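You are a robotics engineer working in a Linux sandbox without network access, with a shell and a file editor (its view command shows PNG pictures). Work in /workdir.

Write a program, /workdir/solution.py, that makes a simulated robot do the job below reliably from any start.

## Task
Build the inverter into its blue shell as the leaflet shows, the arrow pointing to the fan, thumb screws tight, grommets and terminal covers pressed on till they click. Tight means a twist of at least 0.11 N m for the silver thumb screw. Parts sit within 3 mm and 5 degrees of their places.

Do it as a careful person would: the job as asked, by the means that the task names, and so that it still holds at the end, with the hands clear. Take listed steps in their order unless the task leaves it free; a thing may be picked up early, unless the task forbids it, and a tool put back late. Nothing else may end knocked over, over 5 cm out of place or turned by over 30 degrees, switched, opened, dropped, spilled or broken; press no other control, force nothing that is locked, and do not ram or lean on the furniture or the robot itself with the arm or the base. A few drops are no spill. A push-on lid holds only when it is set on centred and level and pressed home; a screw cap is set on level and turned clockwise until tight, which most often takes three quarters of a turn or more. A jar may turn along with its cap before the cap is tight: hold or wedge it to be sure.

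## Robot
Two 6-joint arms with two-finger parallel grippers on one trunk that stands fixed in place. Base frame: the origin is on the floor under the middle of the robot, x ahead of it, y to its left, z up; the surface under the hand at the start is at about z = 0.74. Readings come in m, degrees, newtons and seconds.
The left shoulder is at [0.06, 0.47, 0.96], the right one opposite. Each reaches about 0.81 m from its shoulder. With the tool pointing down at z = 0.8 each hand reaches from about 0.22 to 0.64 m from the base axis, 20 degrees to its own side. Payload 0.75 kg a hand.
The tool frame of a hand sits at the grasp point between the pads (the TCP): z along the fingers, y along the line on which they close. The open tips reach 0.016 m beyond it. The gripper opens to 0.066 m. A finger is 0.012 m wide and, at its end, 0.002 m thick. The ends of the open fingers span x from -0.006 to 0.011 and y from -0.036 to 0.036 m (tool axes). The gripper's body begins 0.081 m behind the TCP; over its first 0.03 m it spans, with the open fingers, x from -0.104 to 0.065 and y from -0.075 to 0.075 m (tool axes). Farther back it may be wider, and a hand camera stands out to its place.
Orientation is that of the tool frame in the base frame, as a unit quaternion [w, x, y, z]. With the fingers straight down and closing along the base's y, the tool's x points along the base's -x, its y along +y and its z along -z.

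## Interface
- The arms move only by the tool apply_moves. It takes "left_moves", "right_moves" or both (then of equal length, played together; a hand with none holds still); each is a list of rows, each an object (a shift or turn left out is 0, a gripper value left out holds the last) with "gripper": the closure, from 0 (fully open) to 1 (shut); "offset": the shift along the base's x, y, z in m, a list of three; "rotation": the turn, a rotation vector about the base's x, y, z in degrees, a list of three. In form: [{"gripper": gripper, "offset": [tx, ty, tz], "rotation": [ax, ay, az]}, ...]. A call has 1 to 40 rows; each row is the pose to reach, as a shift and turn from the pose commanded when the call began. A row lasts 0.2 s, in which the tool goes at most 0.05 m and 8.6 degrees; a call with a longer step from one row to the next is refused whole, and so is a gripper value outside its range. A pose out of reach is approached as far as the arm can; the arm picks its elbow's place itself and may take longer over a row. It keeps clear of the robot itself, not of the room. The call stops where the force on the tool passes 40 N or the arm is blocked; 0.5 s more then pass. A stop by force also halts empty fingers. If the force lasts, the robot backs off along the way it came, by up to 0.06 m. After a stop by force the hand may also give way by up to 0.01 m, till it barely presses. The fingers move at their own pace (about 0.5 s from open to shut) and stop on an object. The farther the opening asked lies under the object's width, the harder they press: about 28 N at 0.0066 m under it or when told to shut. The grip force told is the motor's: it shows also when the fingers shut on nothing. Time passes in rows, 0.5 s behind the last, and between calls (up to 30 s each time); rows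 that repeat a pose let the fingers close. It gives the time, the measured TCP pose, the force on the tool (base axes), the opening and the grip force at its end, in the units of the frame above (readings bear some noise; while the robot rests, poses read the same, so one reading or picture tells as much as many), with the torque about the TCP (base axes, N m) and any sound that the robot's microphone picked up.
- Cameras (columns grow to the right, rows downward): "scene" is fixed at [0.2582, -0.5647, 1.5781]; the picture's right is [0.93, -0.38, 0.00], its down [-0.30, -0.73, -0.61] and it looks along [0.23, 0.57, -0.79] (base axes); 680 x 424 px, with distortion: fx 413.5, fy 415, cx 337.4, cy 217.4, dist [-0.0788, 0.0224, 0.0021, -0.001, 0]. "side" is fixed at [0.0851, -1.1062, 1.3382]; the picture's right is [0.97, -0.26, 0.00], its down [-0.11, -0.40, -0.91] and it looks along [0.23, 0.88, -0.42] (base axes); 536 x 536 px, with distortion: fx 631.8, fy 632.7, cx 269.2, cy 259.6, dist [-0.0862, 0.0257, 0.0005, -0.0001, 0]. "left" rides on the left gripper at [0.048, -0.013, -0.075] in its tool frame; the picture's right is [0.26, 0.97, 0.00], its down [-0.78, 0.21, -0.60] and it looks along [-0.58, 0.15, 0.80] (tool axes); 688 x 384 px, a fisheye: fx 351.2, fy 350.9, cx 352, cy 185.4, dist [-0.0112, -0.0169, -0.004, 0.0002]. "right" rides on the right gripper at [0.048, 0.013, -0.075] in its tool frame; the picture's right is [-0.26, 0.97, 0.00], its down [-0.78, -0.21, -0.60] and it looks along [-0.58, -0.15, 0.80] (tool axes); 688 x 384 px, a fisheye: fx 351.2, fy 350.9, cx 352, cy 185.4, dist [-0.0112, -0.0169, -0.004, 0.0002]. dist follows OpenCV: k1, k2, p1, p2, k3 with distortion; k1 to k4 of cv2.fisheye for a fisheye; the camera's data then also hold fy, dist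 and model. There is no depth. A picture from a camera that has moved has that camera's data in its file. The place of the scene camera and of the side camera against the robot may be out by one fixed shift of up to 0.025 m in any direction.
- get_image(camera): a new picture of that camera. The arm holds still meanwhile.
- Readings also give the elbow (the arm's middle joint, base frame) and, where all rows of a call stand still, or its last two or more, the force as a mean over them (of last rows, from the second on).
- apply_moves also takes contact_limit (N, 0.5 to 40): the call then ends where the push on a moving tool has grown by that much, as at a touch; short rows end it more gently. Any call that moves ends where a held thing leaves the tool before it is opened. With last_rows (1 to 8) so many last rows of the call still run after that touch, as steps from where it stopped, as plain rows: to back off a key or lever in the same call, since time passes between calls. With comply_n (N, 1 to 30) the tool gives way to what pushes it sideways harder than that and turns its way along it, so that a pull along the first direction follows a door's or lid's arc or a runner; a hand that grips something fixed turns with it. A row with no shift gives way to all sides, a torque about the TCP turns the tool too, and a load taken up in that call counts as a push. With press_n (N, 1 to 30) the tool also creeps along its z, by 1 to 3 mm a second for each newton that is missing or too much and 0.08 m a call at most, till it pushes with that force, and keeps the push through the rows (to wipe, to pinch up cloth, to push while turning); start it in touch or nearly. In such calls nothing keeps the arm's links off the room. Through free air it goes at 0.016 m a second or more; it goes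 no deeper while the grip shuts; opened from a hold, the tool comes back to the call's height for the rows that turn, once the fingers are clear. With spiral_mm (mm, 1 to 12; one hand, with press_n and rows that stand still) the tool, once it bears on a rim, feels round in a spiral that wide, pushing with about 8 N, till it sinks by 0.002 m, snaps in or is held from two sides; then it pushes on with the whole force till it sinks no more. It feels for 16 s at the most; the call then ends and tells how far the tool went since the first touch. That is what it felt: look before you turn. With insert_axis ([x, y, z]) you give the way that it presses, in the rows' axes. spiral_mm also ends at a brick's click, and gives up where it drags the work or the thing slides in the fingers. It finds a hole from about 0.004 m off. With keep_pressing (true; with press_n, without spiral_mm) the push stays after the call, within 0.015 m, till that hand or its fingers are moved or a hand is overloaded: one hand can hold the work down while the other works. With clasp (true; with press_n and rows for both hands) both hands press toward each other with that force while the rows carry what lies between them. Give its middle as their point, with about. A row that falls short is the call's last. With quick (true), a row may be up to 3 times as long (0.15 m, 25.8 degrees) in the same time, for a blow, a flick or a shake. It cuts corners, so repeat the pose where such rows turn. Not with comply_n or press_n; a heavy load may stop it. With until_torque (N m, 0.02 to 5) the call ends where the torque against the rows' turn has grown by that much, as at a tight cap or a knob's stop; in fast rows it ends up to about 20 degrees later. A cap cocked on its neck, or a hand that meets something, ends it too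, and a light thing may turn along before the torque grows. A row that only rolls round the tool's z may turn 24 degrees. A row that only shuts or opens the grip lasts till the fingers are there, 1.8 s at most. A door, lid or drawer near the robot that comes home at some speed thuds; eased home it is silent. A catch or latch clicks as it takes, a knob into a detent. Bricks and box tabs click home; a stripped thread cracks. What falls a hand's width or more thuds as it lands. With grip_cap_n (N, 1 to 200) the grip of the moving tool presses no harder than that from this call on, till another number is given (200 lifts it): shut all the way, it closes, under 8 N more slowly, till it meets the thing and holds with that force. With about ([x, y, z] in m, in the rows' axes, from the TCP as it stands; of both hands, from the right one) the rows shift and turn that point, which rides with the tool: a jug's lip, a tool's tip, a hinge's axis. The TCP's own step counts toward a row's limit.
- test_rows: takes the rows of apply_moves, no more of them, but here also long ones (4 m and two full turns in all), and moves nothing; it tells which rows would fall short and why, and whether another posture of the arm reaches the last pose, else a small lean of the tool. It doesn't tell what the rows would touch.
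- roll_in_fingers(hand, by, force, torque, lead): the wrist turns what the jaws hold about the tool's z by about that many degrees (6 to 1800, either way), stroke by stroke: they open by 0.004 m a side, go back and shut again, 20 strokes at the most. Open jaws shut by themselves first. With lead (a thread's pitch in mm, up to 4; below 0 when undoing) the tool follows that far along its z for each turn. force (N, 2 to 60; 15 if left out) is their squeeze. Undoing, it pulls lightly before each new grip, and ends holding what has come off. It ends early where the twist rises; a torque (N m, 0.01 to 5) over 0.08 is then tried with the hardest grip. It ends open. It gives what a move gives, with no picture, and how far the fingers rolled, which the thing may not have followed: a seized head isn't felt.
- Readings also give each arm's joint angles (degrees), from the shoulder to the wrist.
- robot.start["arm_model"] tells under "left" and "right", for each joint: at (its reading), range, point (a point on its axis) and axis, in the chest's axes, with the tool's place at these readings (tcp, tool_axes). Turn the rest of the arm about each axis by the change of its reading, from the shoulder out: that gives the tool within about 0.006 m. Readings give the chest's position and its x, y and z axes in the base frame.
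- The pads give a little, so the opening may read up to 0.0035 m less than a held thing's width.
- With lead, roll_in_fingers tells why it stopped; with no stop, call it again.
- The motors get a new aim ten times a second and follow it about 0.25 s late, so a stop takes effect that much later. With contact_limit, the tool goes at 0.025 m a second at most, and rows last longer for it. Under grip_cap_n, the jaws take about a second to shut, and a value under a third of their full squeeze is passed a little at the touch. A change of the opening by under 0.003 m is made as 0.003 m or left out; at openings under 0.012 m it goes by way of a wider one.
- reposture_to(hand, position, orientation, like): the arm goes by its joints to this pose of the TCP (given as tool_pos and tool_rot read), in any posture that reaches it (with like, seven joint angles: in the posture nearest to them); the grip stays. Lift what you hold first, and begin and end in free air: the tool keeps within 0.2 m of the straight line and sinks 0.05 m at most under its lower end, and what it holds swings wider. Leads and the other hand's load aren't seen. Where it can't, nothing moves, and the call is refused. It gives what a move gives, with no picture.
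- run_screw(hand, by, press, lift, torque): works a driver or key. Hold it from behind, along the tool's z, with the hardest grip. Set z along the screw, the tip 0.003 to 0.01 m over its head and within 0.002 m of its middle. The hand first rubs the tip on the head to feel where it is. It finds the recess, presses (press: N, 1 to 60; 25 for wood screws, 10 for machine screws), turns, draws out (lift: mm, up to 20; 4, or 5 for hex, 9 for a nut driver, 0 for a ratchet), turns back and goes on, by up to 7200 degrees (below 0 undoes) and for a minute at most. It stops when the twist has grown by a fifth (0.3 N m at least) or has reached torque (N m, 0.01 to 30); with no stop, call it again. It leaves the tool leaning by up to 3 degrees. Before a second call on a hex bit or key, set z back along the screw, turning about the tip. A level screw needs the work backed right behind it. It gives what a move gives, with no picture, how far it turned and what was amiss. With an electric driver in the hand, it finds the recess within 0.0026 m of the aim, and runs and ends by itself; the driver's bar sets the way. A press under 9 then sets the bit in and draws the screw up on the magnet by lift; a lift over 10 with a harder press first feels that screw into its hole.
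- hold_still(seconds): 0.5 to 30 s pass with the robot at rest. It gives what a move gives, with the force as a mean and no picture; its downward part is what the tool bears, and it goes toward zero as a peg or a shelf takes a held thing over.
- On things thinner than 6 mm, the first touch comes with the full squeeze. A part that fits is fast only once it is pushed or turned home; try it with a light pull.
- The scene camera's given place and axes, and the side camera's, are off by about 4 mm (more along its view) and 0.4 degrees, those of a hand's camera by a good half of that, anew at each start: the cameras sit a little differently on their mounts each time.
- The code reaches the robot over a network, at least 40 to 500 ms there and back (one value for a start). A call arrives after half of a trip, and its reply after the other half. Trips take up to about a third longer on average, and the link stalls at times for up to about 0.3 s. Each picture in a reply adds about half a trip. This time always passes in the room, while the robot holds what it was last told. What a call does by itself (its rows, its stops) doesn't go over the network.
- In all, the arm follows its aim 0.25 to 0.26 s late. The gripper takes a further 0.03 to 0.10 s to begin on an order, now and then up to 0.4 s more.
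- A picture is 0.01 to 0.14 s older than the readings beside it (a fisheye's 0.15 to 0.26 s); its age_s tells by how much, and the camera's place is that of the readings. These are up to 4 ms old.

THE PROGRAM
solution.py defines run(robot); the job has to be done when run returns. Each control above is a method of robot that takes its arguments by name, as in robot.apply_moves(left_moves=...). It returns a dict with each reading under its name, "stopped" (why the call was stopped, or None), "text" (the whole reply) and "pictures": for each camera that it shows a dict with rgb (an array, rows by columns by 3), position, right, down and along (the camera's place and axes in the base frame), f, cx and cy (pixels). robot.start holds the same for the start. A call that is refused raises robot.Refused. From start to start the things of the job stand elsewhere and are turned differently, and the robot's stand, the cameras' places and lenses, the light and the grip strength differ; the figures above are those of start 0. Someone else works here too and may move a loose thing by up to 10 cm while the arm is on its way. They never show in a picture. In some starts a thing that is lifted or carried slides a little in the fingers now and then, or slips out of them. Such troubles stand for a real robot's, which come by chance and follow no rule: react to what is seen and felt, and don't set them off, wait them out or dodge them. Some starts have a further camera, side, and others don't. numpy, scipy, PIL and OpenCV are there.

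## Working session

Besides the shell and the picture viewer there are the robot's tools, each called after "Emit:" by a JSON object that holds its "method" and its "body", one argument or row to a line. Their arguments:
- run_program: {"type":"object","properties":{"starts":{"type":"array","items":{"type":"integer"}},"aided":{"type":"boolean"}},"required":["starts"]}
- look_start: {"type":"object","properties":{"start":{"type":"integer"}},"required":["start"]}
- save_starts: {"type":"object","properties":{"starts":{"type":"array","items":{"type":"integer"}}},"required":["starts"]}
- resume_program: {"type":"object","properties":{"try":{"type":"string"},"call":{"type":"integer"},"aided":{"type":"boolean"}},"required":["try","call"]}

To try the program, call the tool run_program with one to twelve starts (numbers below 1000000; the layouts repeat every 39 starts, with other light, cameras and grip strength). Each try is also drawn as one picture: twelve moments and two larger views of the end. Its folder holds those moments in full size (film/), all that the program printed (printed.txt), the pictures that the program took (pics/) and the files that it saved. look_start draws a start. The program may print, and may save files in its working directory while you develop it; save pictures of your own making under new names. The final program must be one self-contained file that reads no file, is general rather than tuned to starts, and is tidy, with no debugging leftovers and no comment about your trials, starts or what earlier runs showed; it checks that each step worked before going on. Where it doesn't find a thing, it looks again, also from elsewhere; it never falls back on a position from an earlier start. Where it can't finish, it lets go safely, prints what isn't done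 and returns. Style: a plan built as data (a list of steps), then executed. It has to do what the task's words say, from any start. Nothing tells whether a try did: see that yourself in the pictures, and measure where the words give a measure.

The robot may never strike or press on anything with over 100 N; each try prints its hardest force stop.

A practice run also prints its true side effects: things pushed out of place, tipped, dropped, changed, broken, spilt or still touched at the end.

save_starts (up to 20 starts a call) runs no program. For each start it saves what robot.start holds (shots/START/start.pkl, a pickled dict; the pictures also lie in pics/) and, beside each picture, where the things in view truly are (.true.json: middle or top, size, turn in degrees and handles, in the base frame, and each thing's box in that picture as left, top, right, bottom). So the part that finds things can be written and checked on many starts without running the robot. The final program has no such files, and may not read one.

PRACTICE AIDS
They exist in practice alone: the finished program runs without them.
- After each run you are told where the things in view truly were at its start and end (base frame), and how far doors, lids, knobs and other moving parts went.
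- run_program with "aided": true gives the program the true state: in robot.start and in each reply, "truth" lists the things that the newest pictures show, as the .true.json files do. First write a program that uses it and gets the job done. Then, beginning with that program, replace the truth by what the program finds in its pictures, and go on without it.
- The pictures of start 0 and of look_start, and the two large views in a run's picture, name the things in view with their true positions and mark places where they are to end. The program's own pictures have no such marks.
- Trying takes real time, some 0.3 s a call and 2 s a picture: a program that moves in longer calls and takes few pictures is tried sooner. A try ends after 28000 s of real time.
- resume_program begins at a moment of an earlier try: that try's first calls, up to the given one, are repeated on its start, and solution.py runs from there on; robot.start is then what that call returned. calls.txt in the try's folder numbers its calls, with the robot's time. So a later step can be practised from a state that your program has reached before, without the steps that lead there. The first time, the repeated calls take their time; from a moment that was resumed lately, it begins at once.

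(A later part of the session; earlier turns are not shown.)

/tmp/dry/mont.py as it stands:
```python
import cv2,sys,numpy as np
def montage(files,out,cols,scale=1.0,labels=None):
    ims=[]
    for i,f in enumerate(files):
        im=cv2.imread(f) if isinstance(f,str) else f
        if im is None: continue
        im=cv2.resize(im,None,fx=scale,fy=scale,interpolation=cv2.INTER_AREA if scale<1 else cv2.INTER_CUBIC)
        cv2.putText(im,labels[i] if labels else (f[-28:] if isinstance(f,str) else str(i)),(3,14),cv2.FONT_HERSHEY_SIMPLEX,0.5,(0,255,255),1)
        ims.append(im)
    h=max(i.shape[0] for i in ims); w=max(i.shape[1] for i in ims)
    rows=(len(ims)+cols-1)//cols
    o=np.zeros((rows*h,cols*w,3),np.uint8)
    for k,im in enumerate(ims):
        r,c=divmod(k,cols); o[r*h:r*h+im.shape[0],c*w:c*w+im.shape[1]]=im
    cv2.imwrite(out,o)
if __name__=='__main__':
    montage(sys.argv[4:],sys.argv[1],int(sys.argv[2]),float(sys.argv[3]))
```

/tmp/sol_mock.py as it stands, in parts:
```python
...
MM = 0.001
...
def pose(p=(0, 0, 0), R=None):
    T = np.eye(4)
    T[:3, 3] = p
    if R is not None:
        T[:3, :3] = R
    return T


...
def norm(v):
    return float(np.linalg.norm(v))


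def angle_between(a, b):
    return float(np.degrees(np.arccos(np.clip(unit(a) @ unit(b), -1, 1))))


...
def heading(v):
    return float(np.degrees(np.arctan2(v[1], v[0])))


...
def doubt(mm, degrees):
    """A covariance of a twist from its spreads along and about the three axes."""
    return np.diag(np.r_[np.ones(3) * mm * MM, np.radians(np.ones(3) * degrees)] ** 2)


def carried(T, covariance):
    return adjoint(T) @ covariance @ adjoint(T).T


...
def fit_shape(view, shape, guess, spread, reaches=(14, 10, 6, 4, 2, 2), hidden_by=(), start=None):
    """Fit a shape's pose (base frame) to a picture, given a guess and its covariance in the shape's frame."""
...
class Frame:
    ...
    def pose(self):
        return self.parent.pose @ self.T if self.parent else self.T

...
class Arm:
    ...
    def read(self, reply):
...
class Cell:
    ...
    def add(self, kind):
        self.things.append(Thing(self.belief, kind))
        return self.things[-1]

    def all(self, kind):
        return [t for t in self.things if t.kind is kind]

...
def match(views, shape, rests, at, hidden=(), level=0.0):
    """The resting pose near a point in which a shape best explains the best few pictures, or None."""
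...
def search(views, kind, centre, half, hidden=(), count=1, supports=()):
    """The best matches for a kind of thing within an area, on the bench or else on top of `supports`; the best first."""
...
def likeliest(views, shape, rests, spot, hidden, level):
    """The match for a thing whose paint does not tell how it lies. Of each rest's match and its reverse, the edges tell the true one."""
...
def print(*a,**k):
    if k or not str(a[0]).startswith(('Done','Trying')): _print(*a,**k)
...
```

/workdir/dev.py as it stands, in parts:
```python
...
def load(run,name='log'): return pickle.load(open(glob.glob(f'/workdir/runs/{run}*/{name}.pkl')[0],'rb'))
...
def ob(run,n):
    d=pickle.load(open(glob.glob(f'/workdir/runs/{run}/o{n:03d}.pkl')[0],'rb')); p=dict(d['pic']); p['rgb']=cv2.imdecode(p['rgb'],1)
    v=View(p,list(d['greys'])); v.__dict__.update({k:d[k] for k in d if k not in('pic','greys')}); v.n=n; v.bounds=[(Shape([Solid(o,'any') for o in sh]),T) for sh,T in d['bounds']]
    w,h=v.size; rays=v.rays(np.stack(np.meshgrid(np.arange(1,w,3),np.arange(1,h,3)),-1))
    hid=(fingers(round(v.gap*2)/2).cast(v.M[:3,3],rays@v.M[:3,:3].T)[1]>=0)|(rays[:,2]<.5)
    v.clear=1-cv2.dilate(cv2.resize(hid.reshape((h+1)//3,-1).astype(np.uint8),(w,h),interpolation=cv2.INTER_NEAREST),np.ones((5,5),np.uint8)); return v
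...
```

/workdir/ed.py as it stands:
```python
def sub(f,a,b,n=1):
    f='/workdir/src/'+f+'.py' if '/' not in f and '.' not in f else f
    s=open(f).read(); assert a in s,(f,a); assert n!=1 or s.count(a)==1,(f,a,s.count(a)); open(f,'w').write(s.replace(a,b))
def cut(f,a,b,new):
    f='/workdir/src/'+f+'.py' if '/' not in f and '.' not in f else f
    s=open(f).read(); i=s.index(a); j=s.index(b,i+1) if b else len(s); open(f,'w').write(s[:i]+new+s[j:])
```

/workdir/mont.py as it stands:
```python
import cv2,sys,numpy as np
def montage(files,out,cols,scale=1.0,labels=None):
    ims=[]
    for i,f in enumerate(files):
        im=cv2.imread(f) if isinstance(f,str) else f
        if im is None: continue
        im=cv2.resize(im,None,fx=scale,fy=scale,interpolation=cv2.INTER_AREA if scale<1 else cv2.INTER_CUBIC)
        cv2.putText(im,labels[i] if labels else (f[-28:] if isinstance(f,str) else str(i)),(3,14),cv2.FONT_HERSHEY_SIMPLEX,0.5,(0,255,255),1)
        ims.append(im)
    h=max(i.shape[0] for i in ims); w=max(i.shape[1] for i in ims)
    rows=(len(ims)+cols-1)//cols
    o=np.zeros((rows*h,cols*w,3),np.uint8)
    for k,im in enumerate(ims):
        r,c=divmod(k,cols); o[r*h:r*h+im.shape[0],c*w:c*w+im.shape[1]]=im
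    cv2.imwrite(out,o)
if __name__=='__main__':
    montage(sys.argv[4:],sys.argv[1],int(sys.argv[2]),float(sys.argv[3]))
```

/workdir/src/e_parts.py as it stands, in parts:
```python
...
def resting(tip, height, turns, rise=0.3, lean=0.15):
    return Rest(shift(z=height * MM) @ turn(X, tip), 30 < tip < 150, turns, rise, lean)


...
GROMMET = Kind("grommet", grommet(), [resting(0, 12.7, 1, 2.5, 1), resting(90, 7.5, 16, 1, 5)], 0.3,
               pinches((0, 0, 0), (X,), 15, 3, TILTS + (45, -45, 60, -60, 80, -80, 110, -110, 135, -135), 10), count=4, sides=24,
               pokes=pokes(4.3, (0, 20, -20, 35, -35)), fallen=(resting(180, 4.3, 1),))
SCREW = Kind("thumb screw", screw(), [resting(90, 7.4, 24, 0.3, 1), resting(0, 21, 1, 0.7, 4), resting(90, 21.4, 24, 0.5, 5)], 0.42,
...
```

```bash
cd /workdir && grep -n "inspect\|  ->\|  fit\|  match\|TROUBLE\|seek\|sought" runs/058_start251/log.txt | sed -n 1,400p | cut -c1-170 | sed -n 38,110p
```

```text
78:== t=134 c=59 cpu=35 inspect thumb screw [435.7  31.8 747.4] -0.0
80:  match thumb screw 0.95
81:  fit [0.55] []
82:  -> scr1[436.  32. 747.] y148 t90 true[441.  36. 747.] y-123.0 t90
83:== t=137 c=61 cpu=36 inspect thumb screw [376.  -21.1 747.4] -0.0
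85:  match thumb screw 0.88
86:  fit [0.56] []
87:  -> scr2[379. -23. 747.] y61 t90 true[383. -19. 747.] y151.0 t90
88:== t=140 c=63 cpu=36 inspect thumb screw [ 705.2 -239.6  747.4] -0.0
90:  match thumb screw 0.95
91:  fit [0.77] []
92:  -> scr3[ 703. -237.  747.] y21 t90 true[ 710. -232.  747.] y108.0 t90
94:== t=144 c=65 cpu=38 seek up
97:== t=149 c=67 cpu=38 inspect upper shell [ 384.9 -348.6  761. ] -0.0
99:  match upper shell 0.91
100:  fit [0.98] []
101:  -> up[ 387. -350.  761.] y99 t1 true[ 394. -346.  761.] y-81.0 t0
102:  sought up[ 387. -350.  761.] y99 t1 true[ 394. -346.  761.] y-81.0 t0
103:== t=152 c=69 cpu=39 seek red
123:== t=216 c=107 cpu=45 inspect red cover [ 491.6 -149.8  749.5] -0.0
125:  match red cover 0.62
126:  fit [1.0] []
127:  -> red[ 492. -150.  749.] y0 t0 true[ 685. -409.  749.] y29.0 t0
128:  sought red[ 492. -150.  749.] y0 t0 true[ 685. -409.  749.] y29.0 t0
236:   TROUBLE ('the grommet does not go in',) @ work_in < push_on < carry_out < run < <module> < _run_code < _run_module_as_main
363:== t=907 c=478 cpu=115 seek gro0
366:== t=916 c=481 cpu=116 inspect grommet [366.1  20.9 747.5] 0.0
369:  match grommet 0.81
370:  fit [0.86] []
371:  -> gro0[366.  21. 747.] y-28 t90 true[370.  25. 747.] y151.0 t90
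372:  sought gro0[366.  21. 747.] y-28 t90 true[370.  25. 747.] y151.0 t90
387:== t=965 c=509 cpu=121 seek gro2
390:== t=968 c=511 cpu=121 inspect grommet [364.8 -79.8 747.5] 0.0
393:  match grommet 0.82
394:  fit [0.57] []
395:  -> gro2[365. -82. 748.] y0 t180 true[369. -76. 747.] y5.0 t62
396:  sought gro2[365. -82. 748.] y0 t180 true[369. -76. 747.] y5.0 t62
411:== t=1018 c=535 cpu=126 seek scr1
414:== t=1020 c=537 cpu=127 inspect thumb screw [367.2  61.1 747.4] -0.0
416:  match thumb screw 0.94
417:  fit [0.51] []
418:  -> scr1[368.  61. 747.] y-31 t91 true[371.  65. 747.] y-30.0 t90
419:  sought scr1[368.  61. 747.] y-31 t91 true[371.  65. 747.] y-30.0 t90
450:== t=1101 c=582 cpu=138 seek scr0
453:== t=1103 c=584 cpu=139 inspect thumb screw [361.5 -45.9 747.4] -0.0
455:  match thumb screw 0.48
456:  fit [0.51] []
458:  match thumb screw 0.63
459:  fit [0.64] []
460:  -> scr0[361. -46. 747.] y60 t90 true[366. -42. 747.] y60.0 t90
461:  sought scr0[361. -46. 747.] y60 t90 true[366. -42. 747.] y60.0 t90
493:== t=1187 c=629 cpu=151 seek gro0
496:== t=1190 c=631 cpu=151 inspect grommet [ 503.  -293.3  747.5] 0.0
499:  match grommet 0.8
500:  fit [0.81] []
501:  -> gro0[ 502. -293.  747.] y29 t89 true[ 509. -288.  747.] y-149.0 t90
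502:  sought gro0[ 502. -293.  747.] y29 t89 true[ 509. -288.  747.] y-149.0 t90
552:   TROUBLE ('there is no way to bring the grommet',) @ fetch < carry_out < run < <module> < _run_code < _run_module_as_main
574:   TROUBLE ('there is no way to bring the grommet',) @ fetch < carry_out < run < <module> < _run_code < _run_module_as_main
596:   TROUBLE ('there is no way to bring the grommet',) @ fetch < carry_out < run < <module> < _run_code < _run_module_as_main
599:== t=1449 c=774 cpu=181 seek gro2
602:== t=1454 c=776 cpu=182 inspect grommet [391.4 -36.8 748.6] 0.0
605:  -> gro2 lost true[369. -76. 747.] y5.0 t62
609:== t=1470 c=783 cpu=183 inspect grommet [393.7 -40.  748.6] 0.0
612:  match grommet 0.32
613:  fit [] [0.22]
614:  -> gro2 lost true[369. -76. 747.] y5.0 t62
618:== t=1481 c=789 cpu=185 inspect grommet [394.  -35.9 748.6] 0.0
621:  -> gro2 lost true[369. -76. 747.] y5.0 t62
625:== t=1491 c=795 cpu=187 inspect grommet [394.  -35.9 748.6] 0.0
628:  -> gro2 lost true[369. -76. 747.] y5.0 t62
649:== t=1568 c=837 cpu=196 inspect grommet [393.3 -35.6 748.6] 0.0
652:  match grommet 0.31
```

```bash
cd /workdir && cat ck.py see.py | head -80; ls *.py *.sh exp
```

```text
"""offline restore of a run's checkpoint: cell=load_ck('040_start21',1624)"""
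from dry import *
import dev,dry
_src=open('/workdir/exp/hook.py').read(); _a=_src.index('def _names'); _b=_src.index('def checkpoint'); _c=_src.index('def restore'); _d=_src.index("@around(None,'stand_case')")
COUNT=[0]; CALLS={}
exec(_src[_a:_b]+_src[_c:_d])
def load_ck(run,n):
    s=int(run.split('start')[1])%39
    class R: start=start_of(s)
    cell=Cell(R); d=pickle.load(open(f'/workdir/runs/{run}/ck{n:04d}.pkl','rb')); restore(cell,d); dry.CELL=cell
    return cell
def remaining(cell): return [st for st in PLAN if free_seats(cell,st)]
def go(cell,steps=None):
    LOG.clear(); PICS.clear(); snap(cell,'start'); st=Stances(cell); steps=steps or remaining(cell); t0=time.time()
    try:
        while steps:
            step=steps[0]; stand_case(cell,st,steps)
            try: leg=fetch(cell,step)
            except NoWay:
                LOG.append('NOWAY'); st.barred.append((step,cell.one(LOWER).pose))
                if len(st.barred)>4: raise
                continue
            T=leg.site.host.pose@leg.place; q=leg.arm.joints_for(T@leg.grasp.T)
            LOG.append(f"{step.kind.name[:3] if not step.kind is SCREW else 'scr'}{leg.arm.side[0].upper()}{slant(leg.grasp) or ''}:{eff(leg,leg.pick):.1f},{eff(leg,T):.1f}(sh{q[1]:.0f} el{q[2]:.0f})")
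            th=leg.thing; th.put(leg.site.host,leg.place,doubt(1,1)); th.rest=None; th.seat=leg.site.seat
            if not free_seats(cell,step): steps.pop(0)
    except Trouble as e: LOG.append('TROUBLE '+str(e))
    print(f'{time.time()-t0:.0f}s',' '.join(LOG),flush=True)
    snap(cell,'end'); P=PICS[:11]+PICS[11:][-1:]; P+=[P[0]*0]*(-len(P)%4); cv2.imwrite('v/ck.png',np.vstack([np.hstack(P[i:i+4]) for i in range(0,len(P),4)]))
if __name__=='__main__':
    for a in sys.argv[1:]:
        r,n=a.split(':'); print(a,end=' '); go(load_ck(r if '_' in r else '040_start'+r,int(n)))
"""see.py RUN n n n ... [z=scale] [c=x0,y0,x1,y1] [b] -> v/see.png"""
from dev import *
a=sys.argv[2:]; opt=dict(x.split('=') for x in a if '=' in x); z=float(opt.get('z',1)); ims=[]; run=sys.argv[1]
for x in a:
    if ':' in x: run,x=x.split(':')
    if not x.isdigit(): continue
    v=ob(run,int(x)); im=drawn(v,z,'b' in a)
    if 'c' in opt: x0,y0,x1,y1=[int(float(c)*z) for c in opt['c'].split(',')]; im=np.ascontiguousarray(im[y0:y1,x0:x1])
    cv2.putText(im,f'{v.n} {v.note[:24]}',(4,14),0,.45,(255,255,255),1); ims.append(im)
k=max(1,min(len(ims),1500//ims[0].shape[1])); ims+=[ims[0]*0]*(-len(ims)%k); cv2.imwrite('v/see.png',np.vstack([np.hstack(ims[i:i+k]) for i in range(0,len(ims),k)]))
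bnd.py
build.py
ck.py
dbg.py
dev.py
dr.sh
dry.py
ed.py
edg.py
fin.py
lay.py
lg.sh
ln.sh
m.py
mk.sh
mock.py
mont.py
prof.py
r1.py
r2.py
r3.py
r4.py
r5.py
r6.py
rs.py
sc.sh
sc1.py
sc2.py
sc3.py
sc4.py
sc5.py
see.py
solution.py
st.py
st2.py
t1.py
t2.py
t3.py
t4.py
t5.py
t6.py
t7.py
t8.py
t9.py
tab.py
tb.sh
tr.py
truthpose.py
vac.py
why.py
zoom.py

exp:
aid.py
body.py
common.py
dead.py
drop.py
e1.py
e2.py
e3.py
e4.py
e5.py
e6.py
e7.py
e8.py
fine.py
heavy.py
hook.py
jit.py
meet.py
old_arm.py
prop.py
s1.py
short.py
skip.txt
t1.py
t_until.py
views.py
wipe.py
```

```bash
cd /workdir && sed -n 500,665p runs/058_start251/log.txt | cut -c1-190 | grep -v "^ s n\|entered\|sunk" | head -130; cat dev.py | head -50
```

```text
  fit [0.81] []
  -> gro0[ 502. -293.  747.] y29 t89 true[ 509. -288.  747.] y-149.0 t90
  sought gro0[ 502. -293.  747.] y29 t89 true[ 509. -288.  747.] y-149.0 t90
== t=1198 c=635 cpu=153 take gro0[ 502. -293.  747.] y29 t89 right tilt 45 w 15 q [   4.9   54.4   72.8   43.1   76.1 -129.7]
 o197 r gro0:0.98/2.5 low:0.47/3.1 up:0.69/1.3 rack:0.55/2.3 out:0.54/2.2 red:0.65/2.4 | fan:0.00(15) scr3:0.06(18)
 o198 r gro0:0.99/0.2 low:0.43/0.7 strip:0.53/0.8 up:0.93/0.2 rack:0.70/0.3 out:0.51/0.2 | red:0.34(32)
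  shut 12.9 [ 0.7  0.6 -0.7 -0.1 -0.2  0.1] gro0[ 502. -293.  747.] y-151 t89 true[ 509. -288.  747.] y-149.0 t90
 o199 r gro0:0.76/0.6 up:0.53/1.1 rack:0.63/1.0 fan:0.64/1.1 out:0.61/1.0 | low:0.17(47)
  inhand 12.9 [-0.2 -0.8 -0.6  0.4 -0.2 -0.1]
== t=1216 c=644 cpu=155 bring gro0 to bench [ 500.  -400.   752.7] q [-9.1 49.8 83.3 44.3 72.1 46. ]
 o200 r gro0:0.95/0.4 up:0.50/0.9 | rack:0.21(24)
 o201 r gro0:0.98/0.1 | up:0.32(150)
 o202 r gro0:0.98/0.1 up:0.73/2.5 | 
 o203 r gro0:0.98/1.6 | up:0.27(240)
  result gro0 True [-0.2 -0.2 -1.5 -0.   0.2  0. ] true[ 507. -396.  749.] y0.0 t0
== t=1235 c=656 cpu=156 take gro0[ 500. -400.  747.] y15 t0 right tilt 0 w 15 q [ 8.4 35.9 96.4  1.9 45.7 85.6]
 o204 r gro0:0.98/0.9 up:0.70/0.8 blk:0.80/1.2 | 
 o205 r gro0:0.98/0.5 up:0.55/0.2 blk:1.00/0.6 | 
  shut 12.9 [-0.3 -0.3  0.6  0.4 -0.1  0.1] gro0[ 500. -400.  748.] y15 t0 true[ 507. -396.  749.] y0.0 t0
 o206 r gro0:0.91/1.0 up:0.66/0.1 blk:0.91/0.5 | 
  inhand 12.9 [-0.1 -0.3 -1.3 -0.5 -0.   0. ]
== t=1251 c=666 cpu=156 bring gro0 to seat [449.5 -51.2 752.8] q [  47.2   58.    51.5    2.1   68.2 -130.1]
 o207 r gro0:0.85/0.3 low:0.77/1.0 strip:0.83/1.2 up:0.68/1.7 scr0:0.93/1.3 scr2:0.91/1.2 gro1:0.79/1.1 | board:0.16(173)
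  touch [0.  0.  0.1] gro0[450. -46. 763.] y-90 t1 true[454. -47. 788.] y-105.0 t1
 o208 r gro0:0.54/0.7 low:0.78/1.4 strip:0.89/1.9 up:0.78/0.6 scr0:0.87/1.8 scr2:0.95/1.8 gro1:0.79/2.0 | board:0.06(118)
 o209 r gro0:0.46/0.0 low:0.77/0.6 strip:0.87/0.6 scr0:0.65/0.5 scr2:0.80/0.5 gro1:0.78/0.7 | up:0.39(18) board:0.07(119)
  rub 2 from 7.6 [0.3 1.8 5.1 0.4 0.1 0.3] F [-0.8 -1.   6.4] gap 13.5
 o210 r gro0:0.65/0.5 low:0.77/0.7 up:0.50/0.8 gro1:0.81/0.9 | strip:0.20(54) board:0.00(91) scr0:0.30(122) scr2:0.09(35)
  press 25 3/6:6.0 9/11:5.0 15/18:4.2 17/18:3.3 5/7:3.5 -2/15:5.9 False
 o211 r gro0:0.88/2.1 low:0.77/0.3 strip:0.89/1.2 up:1.00/1.6 scr0:0.71/1.2 scr2:0.64/1.2 gro1:0.84/0.2 | board:0.06(124)
  result gro0 True [ 0.3  0.7  4.6 -0.5  0.7  0. ] TRUEOFF[ 0.  -1.   4.8] y-15 t2
== t=1315 c=702 cpu=160 poke gro0
 o212 r gro0:0.99/1.1 low:0.84/0.6 strip:0.90/0.9 rack:0.83/1.8 fan:0.92/1.6 scr0:0.69/0.9 scr2:0.61/0.9 | scr1:0.34(129)
 o213 r gro0:0.92/0.2 low:0.78/0.2 strip:0.95/0.2 rack:0.87/0.2 fan:0.92/0.2 scr0:0.69/0.2 scr2:0.60/0.2 | scr1:0.36(132)
   !! 1339.2 heard: snap
  press 60 3/5:4.3 11/11:3.3 16/16:2.6 17/18:2.0 23/25:0.3 9/10:0.6 1/8:4.8 True
 o214 r low:0.81/0.2 strip:0.95/0.3 rack:0.78/0.5 fan:0.84/0.4 scr0:0.68/0.3 scr2:0.57/0.3 gro0:0.97/0.3 gro3:0.61/0.3 | 
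 o215 l low:0.86/0.5 strip:0.91/0.4 board:0.71/0.9 liner:0.98/1.0 scr0:0.47/0.3 scr2:0.54/0.3 gro0:0.87/0.3 gro1:0.98/0.5 gro3:0.83/0.7 | scr1:0.00(28) gro2:0.44(78)
  located low[510.  17. 770.] y90 t0 -> low[510.  17. 770.] y90 t0 true[514.  22. 769.] y90.0 t0
CHECKPOINT 724 1356.8
== t=1357 c=724 cpu=163 plan
CHECKPOINT 724 1356.8
   TROUBLE ('there is no way to bring the grommet',) @ fetch < carry_out < run < <module> < _run_code < _run_module_as_main
 o216 l low:0.85/0.9 strip:0.92/1.0 board:0.77/0.8 liner:0.98/1.1 scr0:0.67/1.1 scr2:0.56/1.0 gro0:0.88/1.0 gro1:0.94/0.9 gro3:0.74/1.0 | gro2:0.38(78)
  located low[510.  17. 770.] y90 t0 -> low[510.  17. 770.] y90 t0 true[514.  22. 769.] y90.0 t0
CHECKPOINT 727 1368.0
== t=1368 c=727 cpu=166 plan
== t=1368 c=727 cpu=167 take low[510.  17. 770.] y90 t0 left tilt 15 w 3 q [ 42.2  52.5  64.   11.1  53.7 126.5]
 o217 l low:0.73/1.4 strip:0.98/1.4 board:0.38/1.1 scr1:0.68/1.4 gro1:0.71/1.3 | 
 o218 l low:0.71/0.8 strip:0.99/0.8 scr1:0.58/0.8 scr2:0.53/0.9 | gro1:0.55(55)
  shut 3.6 [-0.4  0.1 -0.5  0.1 -0.2 -0.2] low[510.  17. 770.] y90 t0 true[514.  22. 769.] y90.0 t0
 o219 l low:0.94/4.3 strip:0.99/0.1 scr1:0.62/0.3 scr2:0.71/0.2 gro3:0.81/9.7 | gro1:0.40(20)
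  inhand 3.6 [ 0.1  2.  -3.6  5.1 -0.1 -0.3]
== t=1383 c=735 cpu=169 bring low to bench [510.  80. 740.] q [ 38.   43.   83.6  11.1  40.3 119.8]
 o220 l low:0.86/0.1 strip:1.00/0.4 board:0.50/0.6 liner:0.74/0.7 stand:0.87/0.7 pad:0.46/0.8 scr1:0.69/0.4 gro3:0.92/0.2 | gro1:0.40(20)
 o221 l low:0.88/0.0 strip:1.00/0.3 liner:0.58/0.1 stand:0.94/0.1 pad:0.57/0.1 scr1:0.67/0.3 gro3:0.90/0.1 | gro1:0.53(17)
 o222 l low:1.00/0.1 strip:1.00/0.0 liner:0.69/0.2 stand:0.85/0.2 scr1:0.69/0.1 | gro1:0.31(16) gro3:0.21(53)
 o223 l low:0.65/1.9 strip:0.89/0.9 board:0.35/0.5 scr1:0.58/0.8 gro1:0.71/2.2 | 
  result low True [ 0.1  2.4  0.1 -0.  -0.   0.2] true[512.  85. 769.] y90.0 t0
CHECKPOINT 746 1396.6
   TROUBLE ('there is no way to bring the grommet',) @ fetch < carry_out < run < <module> < _run_code < _run_module_as_main
 o224 l low:0.86/0.5 strip:1.00/0.6 board:0.54/0.8 liner:0.92/0.9 stand:0.83/0.9 scr1:0.75/0.6 scr2:0.47/0.6 gro0:0.89/0.5 gro1:0.94/0.8 gro3:0.78/0.8 | 
  located low[508.  80. 770.] y90 t0 -> low[507.  80. 770.] y90 t0 true[512.  85. 769.] y90.0 t0
CHECKPOINT 749 1407.0
== t=1407 c=749 cpu=174 plan
== t=1407 c=749 cpu=175 take low[507.  80. 770.] y90 t0 left tilt 30 w 3 q [35.8 46.1 81.9 36.2 39.8 99.8]
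 o225 l low:0.79/0.4 strip:0.99/0.6 scr1:0.67/0.6 gro1:0.74/0.4 | 
 o226 l low:0.88/0.5 strip:0.99/0.5 scr1:0.66/0.5 gro1:0.77/0.4 | 
  shut 3.3 [-0.3  0.2  0.4  0.6 -0.1 -0.5] low[507.  80. 770.] y90 t0 true[512.  85. 769.] y90.0 t0
 o227 l low:0.92/2.9 strip:0.76/0.5 scr1:0.65/0.5 gro1:0.64/0.3 gro3:0.92/7.8 | 
  inhand 3.3 [-1.2  1.4 -2.9  3.5  0.9 -0.5]
== t=1424 c=759 cpu=177 bring low to bench [540.  60. 740.] q [ 39.7  49.6  74.4  23.5  32.  126.6]
 o228 l low:0.94/0.2 strip:0.98/0.3 scr0:0.60/0.3 scr2:0.58/0.3 gro1:0.59/0.2 gro3:0.92/0.2 | gro2:0.39(89)
 o229 l low:0.96/0.1 strip:0.99/0.2 scr0:0.59/0.2 scr2:0.55/0.2 gro1:0.61/0.1 gro3:0.92/0.1 | gro2:0.28(71)
 o230 l low:1.00/0.0 strip:0.98/0.2 scr0:0.61/0.2 scr2:0.53/0.2 gro1:0.58/0.0 | gro2:0.41(58) gro3:0.41(37)
 o231 l low:0.76/1.9 strip:1.00/0.6 scr0:0.59/0.6 scr2:0.51/0.6 gro1:0.76/1.7 | gro2:0.30(91)
  result low True [ 1.   1.8  0.1 -0.  -0.  -0.2] true[542.  65. 769.] y105.0 t0
CHECKPOINT 771 1438.5
   TROUBLE ('there is no way to bring the grommet',) @ fetch < carry_out < run < <module> < _run_code < _run_module_as_main
 o232 l low:0.81/0.5 strip:0.99/0.4 board:0.56/0.9 liner:0.86/0.8 stand:0.57/0.8 scr1:0.60/0.5 scr2:0.57/0.4 gro0:0.86/0.4 gro1:0.93/0.6 gro3:0.79/0.6 | 
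  located low[538.  60. 770.] y105 t0 -> low[538.  60. 770.] y105 t0 true[542.  65. 769.] y105.0 t0
== t=1449 c=774 cpu=181 seek gro2
 o233 l low:0.95/0.7 strip:0.98/0.3 scr0:0.68/0.2 scr1:0.51/0.4 scr2:0.68/0.2 gro0:0.94/0.5 | 
  search grommet 0.36/90@0.391,-0.037
== t=1454 c=776 cpu=182 inspect grommet [391.4 -36.8 748.6] 0.0
 o234 l low:0.97/0.9 strip:0.98/0.7 rack:1.00/1.4 red:1.00/1.0 scr0:0.66/0.6 scr2:0.75/0.6 | fan:0.00(13) scr1:0.30(90)
 o235 l low:0.86/1.1 strip:0.94/0.9 scr0:0.69/0.7 scr1:0.52/1.0 scr2:0.53/0.8 gro0:0.96/0.9 | 
  -> gro2 lost true[369. -76. 747.] y5.0 t62
  search grommet 
 o236 r low:0.74/0.5 strip:0.82/0.3 rack:0.94/0.8 red:0.95/0.6 scr0:0.62/0.4 scr2:0.49/0.3 | 
  search grommet 0.25/93@0.394,-0.040
== t=1470 c=783 cpu=183 inspect grommet [393.7 -40.  748.6] 0.0
 o237 r low:0.94/1.2 strip:0.99/1.1 scr0:0.65/0.9 scr1:0.45/1.2 scr2:0.57/1.0 gro0:0.98/1.1 | 
 o238 r strip:0.97/1.5 rack:0.59/1.6 red:0.98/1.4 scr0:0.48/1.2 scr1:0.74/1.5 scr2:0.53/1.3 | 
  match grommet 0.32
  fit [] [0.22]
  -> gro2 lost true[369. -76. 747.] y5.0 t62
  search grommet 
 o239 r low:0.86/0.6 strip:0.96/0.3 up:0.89/0.7 scr0:0.62/0.1 scr1:0.74/0.3 scr2:0.65/0.2 | 
  search grommet 0.28/168@0.394,-0.036
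== t=1481 c=789 cpu=185 inspect grommet [394.  -35.9 748.6] 0.0
 o240 r low:1.00/0.9 strip:0.83/0.8 up:0.69/0.9 scr0:0.70/0.8 scr2:0.67/0.8 gro1:0.85/0.9 | 
 o241 r low:0.78/1.0 strip:0.98/0.6 scr0:0.53/0.6 scr2:0.60/0.5 gro0:0.88/0.8 | scr1:0.41(133)
  -> gro2 lost true[369. -76. 747.] y5.0 t62
  search grommet 
 o242 r low:0.67/1.2 strip:0.80/1.4 up:0.53/0.7 scr0:0.55/1.4 scr2:0.52/1.4 gro0:0.86/1.2 | 
  search grommet 0.28/168@0.394,-0.036
== t=1491 c=795 cpu=187 inspect grommet [394.  -35.9 748.6] 0.0
 o243 r low:0.89/1.1 strip:1.00/1.1 up:0.81/1.0 scr0:0.68/1.0 scr2:0.50/1.0 gro1:0.88/1.3 | board:0.00(51)
 o244 l low:0.83/0.6 strip:0.98/0.8 up:0.87/0.4 scr0:0.54/0.8 scr1:0.57/0.9 scr2:0.61/0.8 gro0:0.88/0.6 | 
  -> gro2 lost true[369. -76. 747.] y5.0 t62
  search grommet 
 o245 l board:0.44/0.7 | 
 o246 l low:0.71/1.6 strip:0.98/1.3 board:0.50/0.6 | 
 o247 l low:0.91/0.7 strip:0.98/0.4 scr0:0.63/0.4 scr1:0.62/0.4 scr2:0.62/0.4 gro1:0.88/0.5 | 
 o248 l low:0.85/0.7 strip:0.70/0.7 board:0.41/0.6 liner:0.90/0.6 stand:0.85/0.6 scr1:0.69/0.7 gro0:0.91/0.8 gro1:0.93/0.6 gro3:0.88/0.6 | 
 o249 l low:0.81/1.4 board:0.38/1.4 liner:0.92/1.0 stand:0.98/1.0 gro3:0.85/1.2 | 
 o250 l liner:0.95/0.6 | 
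 o251 l board:0.51/0.9 liner:0.83/0.9 stand:0.61/0.9 pad:0.71/0.9 | 
 o252 l low:0.86/0.3 strip:0.96/0.2 liner:0.87/0.4 stand:0.84/0.4 pad:1.00/0.4 gro3:0.93/0.3 | 
 o253 l low:0.84/0.6 strip:0.99/0.7 liner:0.79/0.5 stand:1.00/0.5 gro0:0.78/0.7 gro3:0.87/0.5 | scr2:0.28(75)
 o254 r up:0.92/1.5 | 
 o255 r strip:0.69/0.4 up:0.96/0.5 | 
 o256 r low:0.78/2.0 strip:0.98/1.9 scr0:0.58/1.8 scr2:0.71/1.9 | scr1:0.41(85)
 o257 r low:0.74/0.8 strip:0.91/0.6 up:0.85/0.8 red:1.00/0.8 scr0:0.62/0.5 scr2:0.63/0.6 gro0:0.99/0.7 | scr1:0.33(146)
 o258 r low:0.75/1.0 strip:0.99/0.9 up:0.98/0.8 rack:0.72/1.0 fan:0.85/1.0 | out:0.29(51)
 o259 r up:0.98/0.9 rack:0.92/2.2 blk:0.92/2.3 | 
 o260 r up:0.91/0.5 fan:0.36/0.8 out:0.86/0.6 blk:0.78/0.5 | rack:0.37(134)
 o261 r low:0.50/0.8 up:1.00/0.7 rack:0.76/0.2 fan:0.75/0.2 out:0.32/0.3 red:0.98/0.3 scr3:0.56/0.2 | 
 o262 r low:0.79/1.4 rack:0.73/0.3 fan:0.90/0.4 red:1.00/0.5 gro0:0.81/1.0 | out:0.20(97)
import os; os.environ["OMP_NUM_THREADS"]=os.environ["OPENBLAS_NUM_THREADS"]="1"
import pickle,glob,json,os,sys,time
for _f in sorted(glob.glob('/workdir/src/*.py')): exec(compile(open(_f).read(),_f,'exec'))
from mont import montage
np.set_printoptions(linewidth=200,precision=2,suppress=True)
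def load(run,name='log'): return pickle.load(open(glob.glob(f'/workdir/runs/{run}*/{name}.pkl')[0],'rb'))
def overlay(view,items,scale=2,crop=None,gamma=0.75):
    im=(255*(view.rgb[:,:,::-1]/255.)**gamma).astype(np.uint8)
    im=cv2.resize(im,None,fx=scale,fy=scale,interpolation=cv2.INTER_CUBIC)
    cols=[(0,0,255),(0,255,0),(255,0,255),(0,255,255),(255,255,0)]
    for k,(shape,T) in enumerate(items):
        Tc=inv(view.T)@T
        idx=shape.outline(inv(Tc)[:3,3]); P=apply(Tc,shape.samples[idx,:3]); uv=view.pixels(P[P[:,2]>.01])
        for u,v in (uv+.5)*scale-.5:
            if -5<u<1e4 and -5<v<1e4: cv2.circle(im,(int(round(u)),int(round(v))),0 if scale<2.5 else 1,cols[k%5],-1)
    if crop is not None:
        x0,y0,x1,y1=[int(c*scale) for c in crop]; im=im[y0:y1,x0:x1]
    return np.ascontiguousarray(im)
def crop_at(v,p,half=50,scale=3,items=()):
    u,w=np.clip(v.project(np.array(p)).astype(int),half,v.size-half)
    return overlay(v,items,scale,(u-half,w-half,u+half,w+half))
def rect(v,F,o,ax,ay,x,y,res=5,gamma=.6,step=10):
    xs=np.arange(x[0],x[1],1/res); ys=np.arange(y[1],y[0],-1/res); P=np.array(o)+xs[None,:,None]*np.array(ax)+ys[:,None,None]*np.array(ay)
    uv=v.project(apply(F,P*MM)).astype(np.float32); im=cv2.remap(v.rgb[:,:,::-1].copy(),uv[...,0],uv[...,1],cv2.INTER_CUBIC); im=(255*(im/255.)**gamma).astype(np.uint8)
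    for a in range(-400,400,step):
        for b in range(-400,400,step):
            if x[0]<a<x[1] and y[0]<b<y[1]: cv2.circle(im,(int((a-x[0])*res),int((y[1]-b)*res)),1,(0,255,255),-1)
        if x[0]<a<x[1]: cv2.putText(im,str(a),(int((a-x[0])*res)-10,im.shape[0]-4),0,.35,(0,255,0),1)
        if y[0]<a<y[1]: cv2.putText(im,str(a),(1,int((y[1]-a)*res)+4),0,.35,(0,255,0),1)
    return im
def tune(make,params,obs,fixed=(),rounds=(4,3,2,2),prior=1.0,verbose=True):
    """obs: list of dict(view,T,spread[,guess,extra]); joint fit of the dims and each pose (Schur)"""
    P=dict(params); names=[k for k in P if k not in fixed]; P0=dict(P)
    for o in obs: o.setdefault('guess',o['T'].copy())
    for reach in rounds:
        H=np.eye(len(names))/prior**2/25; b=np.array([P0[k]-P[k] for k in names])/prior**2/25; cov=[]
        sh=make(**P); S=sh.samples; D=[]
        for k in names:
            s2=make(**{**P,k:P[k]+0.01}); d=np.zeros((len(S),3))
            for si,(a,c) in enumerate(zip(sh.solids,s2.solids)):
                dc=(c.corners-a.corners)/0.01
                if not np.abs(dc).max()>1e-9 or not a.drawn: continue
                rows=np.flatnonzero(S[:,13]==si); j=0
                for e in a.edges:
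                    cnt=max(1,round(norm(e[1]-e[0])/sh.spacing)); t=((np.arange(cnt)+.5)/cnt)[:,None]
                    i0=np.abs(a.corners-e[0]).sum(1).argmin(); i1=np.abs(a.corners-e[1]).sum(1).argmin()
                    d[rows[j:j+cnt]]=dc[i0]*(1-t)+dc[i1]*t; j+=cnt
            D.append(d)
        D=np.array(D)
        for o in obs:
```

```bash
cd /workdir && sed -n 372,397p runs/058_start251/log.txt | cut -c1-150; grep -n "def ob" -A22 dev.py; grep -n "inspect grommet \[36[0-9].* -[78]" -A7 runs/058_start251/log.txt | cut -c1-130 | sed -n 9,45p
```

```text
  sought gro0[366.  21. 747.] y-28 t90 true[370.  25. 747.] y151.0 t90
== t=922 c=485 cpu=119 take gro2[428. -47. 747.] y89 t87 right tilt -110 w 15 q [ 55.2  49.1  74.  -24.4  45.3  75.9]
 o148 r gro2:0.62/1.0 low:0.83/1.5 strip:0.99/1.2 up:0.69/1.6 scr1:0.62/1.2 gro1:0.94/1.6 | 
 o149 r gro2:0.60/0.3 low:0.92/0.8 strip:0.98/0.3 scr1:0.54/0.4 gro1:0.87/0.6 | up:0.39(79)
 s n=4 left=1.30 [ 1.   0.5 -1.  -0.4 -0.3 -0.3]
  shut 12.9 [ 0.7  1.  -1.  -0.2 -0.3 -0.4] gro2[428. -47. 747.] y88 t86 true[434. -43. 747.] y62.0 t62
 o150 r gro2:0.64/0.8 low:0.80/0.9 strip:1.00/0.7 up:0.67/0.9 red:0.69/0.6 scr1:0.65/0.7 gro1:0.84/0.9 | 
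  inhand 12.9 [ 0.3  1.6  0.9 -0.5 -1.  -0.3]
== t=949 c=499 cpu=120 bring gro2 to bench [365.  -85.  747.5] q [ 58.6  49.2  73.3 -16.9  65.8 129.2]
 o151 r gro2:0.64/0.1 strip:0.97/0.4 up:0.55/0.5 | 
 o152 r gro2:0.67/0.0 strip:0.99/0.4 | up:0.31(202)
 s n=1 left=0.79 [ 0.8  2.5  3.4  0.4 -0.1 -0.4]
  entered 0.0 [ 0.5  2.3  0.3  0.2 -0.  -0.6] F [-3.9 -7.1 -0.9] gap 12.9
 o153 r gro2:0.57/0.0 strip:0.89/0.5 scr2:1.00/0.5 | up:0.12(213)
  sunk True [ 0.3  1.9  0.2  0.1 -0.1 -0.5] F [-3.9 -7.1 -0.9] gap 12.9
== t=965 c=509 cpu=121 seek gro2
 o154 r low:0.86/1.0 strip:0.87/0.6 up:0.74/1.0 red:0.70/0.8 scr2:0.67/0.6 | 
  search grommet 0.84/177@0.366,-0.084
== t=968 c=511 cpu=121 inspect grommet [364.8 -79.8 747.5] 0.0
 o155 r strip:0.98/0.5 up:0.76/0.6 scr2:0.85/0.4 | 
 o156 r low:0.68/0.3 strip:0.91/0.5 up:0.43/0.5 scr0:0.67/0.4 scr2:0.47/0.5 gro0:0.88/0.5 | 
  match grommet 0.82
  fit [0.57] []
  -> gro2[365. -82. 748.] y0 t180 true[369. -76. 747.] y5.0 t62
  sought gro2[365. -82. 748.] y0 t180 true[369. -76. 747.] y5.0 t62
== t=974 c=515 cpu=124 take scr1[437.  32. 748.] y148 t91 left tilt 70 w 13.6 q [ 41.9  57.6  56.5  20.7  63.7 -88.8]
67:def obs(run,n):
68-    d=pickle.load(open(glob.glob(f'/workdir/runs/{run}/o{n:03d}.pkl')[0],'rb')); p=dict(d['pic']); p['rgb']=cv2.imdecode(p['rgb'],1)
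69-    v=View(p); v.T=d['T']; v.things=d['things']; v.gap=d['gap']; v.M=d['M']; v.side=d['side']; v.load=d['load']; v.note=d.get('note'); v.tool=d.get('tool'); v.n=n
70-    w,h=v.size; rays=v.rays(np.stack(np.meshgrid(np.arange(1,w,3),np.arange(1,h,3)),-1))
71-    hid=(fingers(round(v.gap*2)/2).cast(v.M[:3,3],rays@v.M[:3,:3].T)[1]>=0)|(rays[:,2]<.5)
72-    v.clear=1-cv2.dilate(cv2.resize(hid.reshape((h+1)//3,-1).astype(np.uint8),(w,h),interpolation=cv2.INTER_NEAREST),np.ones((5,5),np.uint8)); return v
73-def all_obs(run): return [obs(run,int(f[-7:-4])) for f in sorted(glob.glob(f'/workdir/runs/{run}*/o???.pkl'))]
74-def poses(v,k): return [T for n,T in v.things if n==k]
75-def survey_log(s,run='027'):
76-    d=pickle.load(open(f'/workdir/runs/{run}_start{s}/log.pkl','rb'))
77-    for l in d['log']: l['pic']=dict(l['pic'],rgb=cv2.imdecode(l['pic']['rgb'],1))
78-    for k,p in d['start']['pictures'].items(): p['rgb']=cv2.imdecode(p['rgb'],1)
79-    return d
80-def replay(s,run='027'):
81-    d=survey_log(s,run)
82-    class R: start=d['start']
83-    cell=Cell(R); [a.sight_fingers(d['start']['pictures'][a.side]) for a in cell.arms]; shots=[]
84-    for l in d['log'][1:]:
85-        a=cell.arms[l['side']=='right']; a.read(l['reply']); v=a.take(l['pic']); v.arm,v.reply=a,l['reply']; shots.append(v)
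86-    tr={(t['name'],tuple(t['centre'])):t for l in d['log'] for t in l['truth']}
87-    return cell,shots,list(tr.values())
88-
89-def calibrated(s):
--
94:def ob(run,n):
95-    d=pickle.load(open(glob.glob(f'/workdir/runs/{run}/o{n:03d}.pkl')[0],'rb')); p=dict(d['pic']); p['rgb']=cv2.imdecode(p['rgb'],1)
96-    v=View(p,list(d['greys'])); v.__dict__.update({k:d[k] for k in d if k not in('pic','greys')}); v.n=n; v.bounds=[(Shape([Solid(o,'any') for o in sh]),T) for sh,T in d['bounds']]
97-    w,h=v.size; rays=v.rays(np.stack(np.meshgrid(np.arange(1,w,3),np.arange(1,h,3)),-1))
98-    hid=(fingers(round(v.gap*2)/2).cast(v.M[:3,3],rays@v.M[:3,:3].T)[1]>=0)|(rays[:,2]<.5)
99-    v.clear=1-cv2.dilate(cv2.resize(hid.reshape((h+1)//3,-1).astype(np.uint8),(w,h),interpolation=cv2.INTER_NEAREST),np.ones((5,5),np.uint8)); return v
100-def drawn(v,scale=1.0,bare=False):
101-    im=cv2.resize((255*(v.rgb[:,:,::-1]/255.)**.75).astype(np.uint8),None,fx=scale,fy=scale,interpolation=cv2.INTER_CUBIC)
102-    for k in [] if bare else v.fits+v.missed:
103-        n,T=v.things[k]; shape=KINDS[n].shape; col=(0,0,255) if k in v.missed else (0,255,255) if k==v.load else (0,255,0)
104-        Tc=inv(v.T)@T; P=apply(Tc,shape.samples[shape.outline(inv(Tc)[:3,3]),:3]); uv=((v.pixels(P[P[:,2]>.01])+.5)*scale).astype(int)
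105-        uv=uv[(uv>=0).all(1)&(uv<im.shape[1::-1]).all(1)]; im[uv[:,1],uv[:,0]]=col
106-    return im
--
685:== t=1660 c=870 cpu=208 inspect grommet [364.8 -79.4 747.5] 0.0
686- o277 l low:1.00/0.7 strip:0.99/0.6 up:0.60/0.4 scr0:0.65/0.5 scr2:0.58/0.5 | 
687- o278 r low:0.84/0.2 strip:0.72/0.2 scr0:0.50/0.3 scr2:0.48/0.3 gro0:0.89/0.3 | gro1:0.00(15)
688-  match grommet 0.71
689-  fit [0.46] []
690-  -> gro2 lost true[369. -76. 747.] y5.0 t62
691-== t=1676 c=875 cpu=210 inspect grommet [393.3 -35.6 748.6] 0.0
692- o279 r low:0.92/1.1 strip:0.99/1.0 up:0.60/0.6 scr0:0.77/0.8 scr2:0.47/0.9 gro1:0.91/1.2 | 
--
725:== t=1760 c=908 cpu=221 inspect grommet [365.2 -79.  747.5] 0.0
726- o293 l low:0.88/1.0 strip:0.91/0.5 up:0.64/1.1 scr0:0.62/0.2 | 
727- o294 r low:0.89/0.4 strip:0.98/0.3 up:0.89/1.1 rack:0.96/1.2 scr0:0.66/0.2 scr2:0.62/0.3 gro0:0.85/0.4 | 
728-  match grommet 0.75
729-  fit [0.41] []
730-  -> gro2 lost true[369. -76. 747.] y5.0 t62
731-== t=1774 c=913 cpu=222 inspect grommet [ 322.8 -217.6  747.5] 0.0
732- o295 r strip:0.97/0.3 up:0.91/1.1 scr2:0.52/0.3 | scr0:0.21(53)
--
740:== t=1784 c=919 cpu=224 inspect grommet [365.2 -79.  747.5] 0.0
741- o298 r low:1.00/0.8 strip:0.99/1.0 red:1.00/0.7 scr0:0.71/1.0 scr1:0.47/1.1 scr2:0.84/1.0 gro0:0.93/0.8 | up:0.32(78)
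742- o299 r low:0.81/0.8 strip:0.84/0.5 up:0.62/0.5 scr0:0.73/0.5 scr2:0.88/0.5 | 
743-  match grommet 0.86
744-  fit [] [0.36]
745-  -> gro2 lost true[369. -76. 747.] y5.0 t62
746-== t=1792 c=923 cpu=225 inspect grommet [393.1 -36.  748.6] 0.0
747- o300 r low:1.00/0.8 strip:1.00/0.4 red:1.00/0.7 scr2:0.55/0.4 | scr0:0.42(157)
--
753:== t=1804 c=929 cpu=227 inspect grommet [364.7 -78.9 747.5] 0.0
754- o303 r low:0.94/0.9 strip:0.98/0.7 up:0.49/0.4 red:1.00/0.6 scr0:0.79/0.6 scr1:0.62/0.8 scr2:0.56/0.7 gro1:0.93/0.9 | 
755- o304 r low:0.78/0.6 strip:0.87/0.4 up:0.66/0.5 scr0:0.70/0.4 scr2:0.84/0.4 | 
756-  match grommet 0.86
757-  fit [] [0.36]
758-  -> gro2 lost true[369. -76. 747.] y5.0 t62
759-== t=1811 c=933 cpu=229 inspect grommet [393.2 -36.  748.6] 0.0
760- o305 r low:1.00/0.8 strip:1.00/0.7 red:0.54/0.6 scr0:0.57/0.6 scr2:0.63/0.6 | 
--
```

```bash
cd /workdir && python - <<'E'
import glob,json,collections
c=collections.Counter()
for d in sorted(glob.glob('shots/*/')):
    seen=set()
    for f in glob.glob(d+'**/*.true.json',recursive=True):
        j=json.load(open(f)); th=j if isinstance(j,list) else j.get('things',j)
        for t in th:
            k=(t['name'],tuple(t['centre']))
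            if k in seen: continue
            seen.add(k)
            if any(w in t['name'] for w in('grommet','screw','cover')): c[t['name'].split()[-1] if 'grommet' not in t['name'] else 'grommet',t.get('tilt')]+=1
print(sorted(c.items(),key=str))
E
grep -h "gro[0-9].*true\[.* t\(5[0-9]\|6[0-9]\|7[0-9]\)$" runs/05*/log.txt | cut -c1-150 | grep -v "lost" | head -20; grep -n "gro2" runs/058_start251/log.txt | grep true | head -8 | cut -c1-150
```

```text
[(('cover', 0), 39), (('grommet', 0), 154), (('grommet', 62), 1), (('grommet', 90), 1), (('screw', 90), 156)]
  -> gro2[428. -47. 747.] y89 t88 true[434. -43. 747.] y62.0 t62
  shut 12.9 [ 0.7  1.  -1.  -0.2 -0.3 -0.4] gro2[428. -47. 747.] y88 t86 true[434. -43. 747.] y62.0 t62
  -> gro2[365. -82. 748.] y0 t180 true[369. -76. 747.] y5.0 t62
  sought gro2[365. -82. 748.] y0 t180 true[369. -76. 747.] y5.0 t62
66:  -> gro2[428. -47. 747.] y89 t88 true[434. -43. 747.] y62.0 t62
377:  shut 12.9 [ 0.7  1.  -1.  -0.2 -0.3 -0.4] gro2[428. -47. 747.] y88 t86 true[434. -43. 747.] y62.0 t62
395:  -> gro2[365. -82. 748.] y0 t180 true[369. -76. 747.] y5.0 t62
396:  sought gro2[365. -82. 748.] y0 t180 true[369. -76. 747.] y5.0 t62
605:  -> gro2 lost true[369. -76. 747.] y5.0 t62
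614:  -> gro2 lost true[369. -76. 747.] y5.0 t62
621:  -> gro2 lost true[369. -76. 747.] y5.0 t62
628:  -> gro2 lost true[369. -76. 747.] y5.0 t62
```

```bash
cd /workdir && python - <<'E'
from ed import *
sub('src/e_parts.py',"fallen=(resting(180, 4.3, 1),))","fallen=(resting(180, 4.3, 1), resting(62, 8.6, 16, 0.7, 3)))")
E
cat > t10.py <<'E'
from dev import *
import re
rests=[*GROMMET.rests,*GROMMET.fallen]
for run in sorted(os.path.basename(p) for p in glob.glob('runs/05[0-8]_*')):
    if not os.path.exists(f'runs/{run}/log.txt'): continue
    L=open(f'runs/{run}/log.txt').read().split('\n')
    for i,l in enumerate(L):
        m=re.search(r'inspect grommet \[(.*)\] ([-\d.]+)',l)
        if not m or i+2>=len(L): continue
        o=[re.match(r' o(\d+)',x) for x in L[i+1:i+3]]
        res=next((x for x in L[i+1:i+9] if x.startswith('  ->')),'')
        t=re.search(r'true\[(.*)\] y(\S+) t(\d+)',res)
        if not all(o) or not t: continue
        spot=np.array(m[1].split(),float)*MM; tp=np.array(t[1].split(),float)*MM
        if norm((spot-tp)[:2])>.016: continue
        try: V=[ob(run,int(x[1])) for x in o]
        except Exception: continue
        f=likeliest(V,GROMMET.shape,rests,spot,[],float(m[2]))
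        c=[fit_shape(v,GROMMET.shape,f.T,carried(pose(R=f.T[:3,:3].T),doubt([2,2,f.rest.rise],[f.rest.lean,f.rest.lean,10])),(20,14,10,6,4,2,2)).cover for v in V]
        print(run,o[0][1],'true t',t[3],'y',t[2],'-> t%.0f y%.0f score %.2f'%(angle_between(f.T[:3,2],Z),heading(f.T[:3,0]),f.score),np.round(c,2),flush=True)
E
timeout 550 python t10.py
```

```text
053_start178 115 true t 90 y -20.0 -> t90 y158 score 0.83 [0.8 0.8]
053_start178 126 true t 90 y -20.0 -> t90 y158 score 0.89 [0.83 0.72]
053_start178 170 true t 90 y -20.0 -> t90 y158 score 0.91 [0.91 0.91]
053_start178 181 true t 90 y -20.0 -> t90 y158 score 0.87 [0.76 0.76]
053_start178 192 true t 90 y -20.0 -> t90 y158 score 0.91 [0.82 0.85]
053_start178 251 true t 90 y -20.0 -> t90 y158 score 0.82 [0.8  0.69]
053_start186 101 true t 90 y -30.0 -> t90 y158 score 0.81 [0.88 0.9 ]
053_start186 128 true t 90 y -30.0 -> t90 y158 score 0.82 [0.86 0.86]
053_start186 198 true t 90 y -30.0 -> t90 y158 score 0.81 [0.89 0.83]
053_start186 209 true t 90 y -30.0 -> t90 y158 score 0.85 [0.88 0.91]
053_start186 219 true t 90 y -30.0 -> t90 y158 score 0.84 [0.9  0.88]
055_start213 34 true t 90 y 15.0 -> t90 y23 score 0.83 [0.91 0.83]
055_start213 52 true t 90 y 91.0 -> t90 y90 score 0.94 [0.9  0.78]
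058_start239 46 true t 90 y 40.0 -> t90 y45 score 0.74 [0.82 0.94]
058_start239 84 true t 90 y -179.0 -> t90 y180 score 0.87 [0.85 0.89]
058_start241 64 true t 90 y -99.0 -> t90 y90 score 0.79 [0.8  0.81]
058_start241 92 true t 90 y 178.0 -> t90 y0 score 0.87 [0.86 0.91]
058_start248 116 true t 0 y 25.0 -> t0 y0 score 0.78 [0.96 0.96]
058_start248 134 true t 90 y -118.0 -> t90 y68 score 0.84 [0.77 0.64]
058_start248 213 true t 90 y 5.0 -> t90 y180 score 0.89 [0.83 0.9 ]
058_start251 146 true t 90 y 151.0 -> t90 y-22 score 0.81 [0.91 0.84]
058_start251 155 true t 62 y 5.0 -> t62 y23 score 0.86 [0.9  0.95]
058_start251 195 true t 90 y -149.0 -> t90 y23 score 0.80 [0.86 0.81]
058_start251 277 true t 62 y 5.0 -> t62 y23 score 0.82 [0.93 0.96]
058_start251 293 true t 62 y 5.0 -> t62 y23 score 0.82 [0.95 0.93]
058_start251 298 true t 62 y 5.0 -> t62 y23 score 0.86 [0.92 0.8 ]
058_start251 303 true t 62 y 5.0 -> t62 y23 score 0.87 [0.93 0.81]
058_start251 308 true t 62 y 5.0 -> t62 y23 score 0.83 [0.91 0.98]
058_start251 330 true t 62 y 5.0 -> t62 y23 score 0.85 [0.94 0.92]
058_start257 113 true t 7 y -40.0 -> t0 y0 score 0.64 [0.88 0.58]
```

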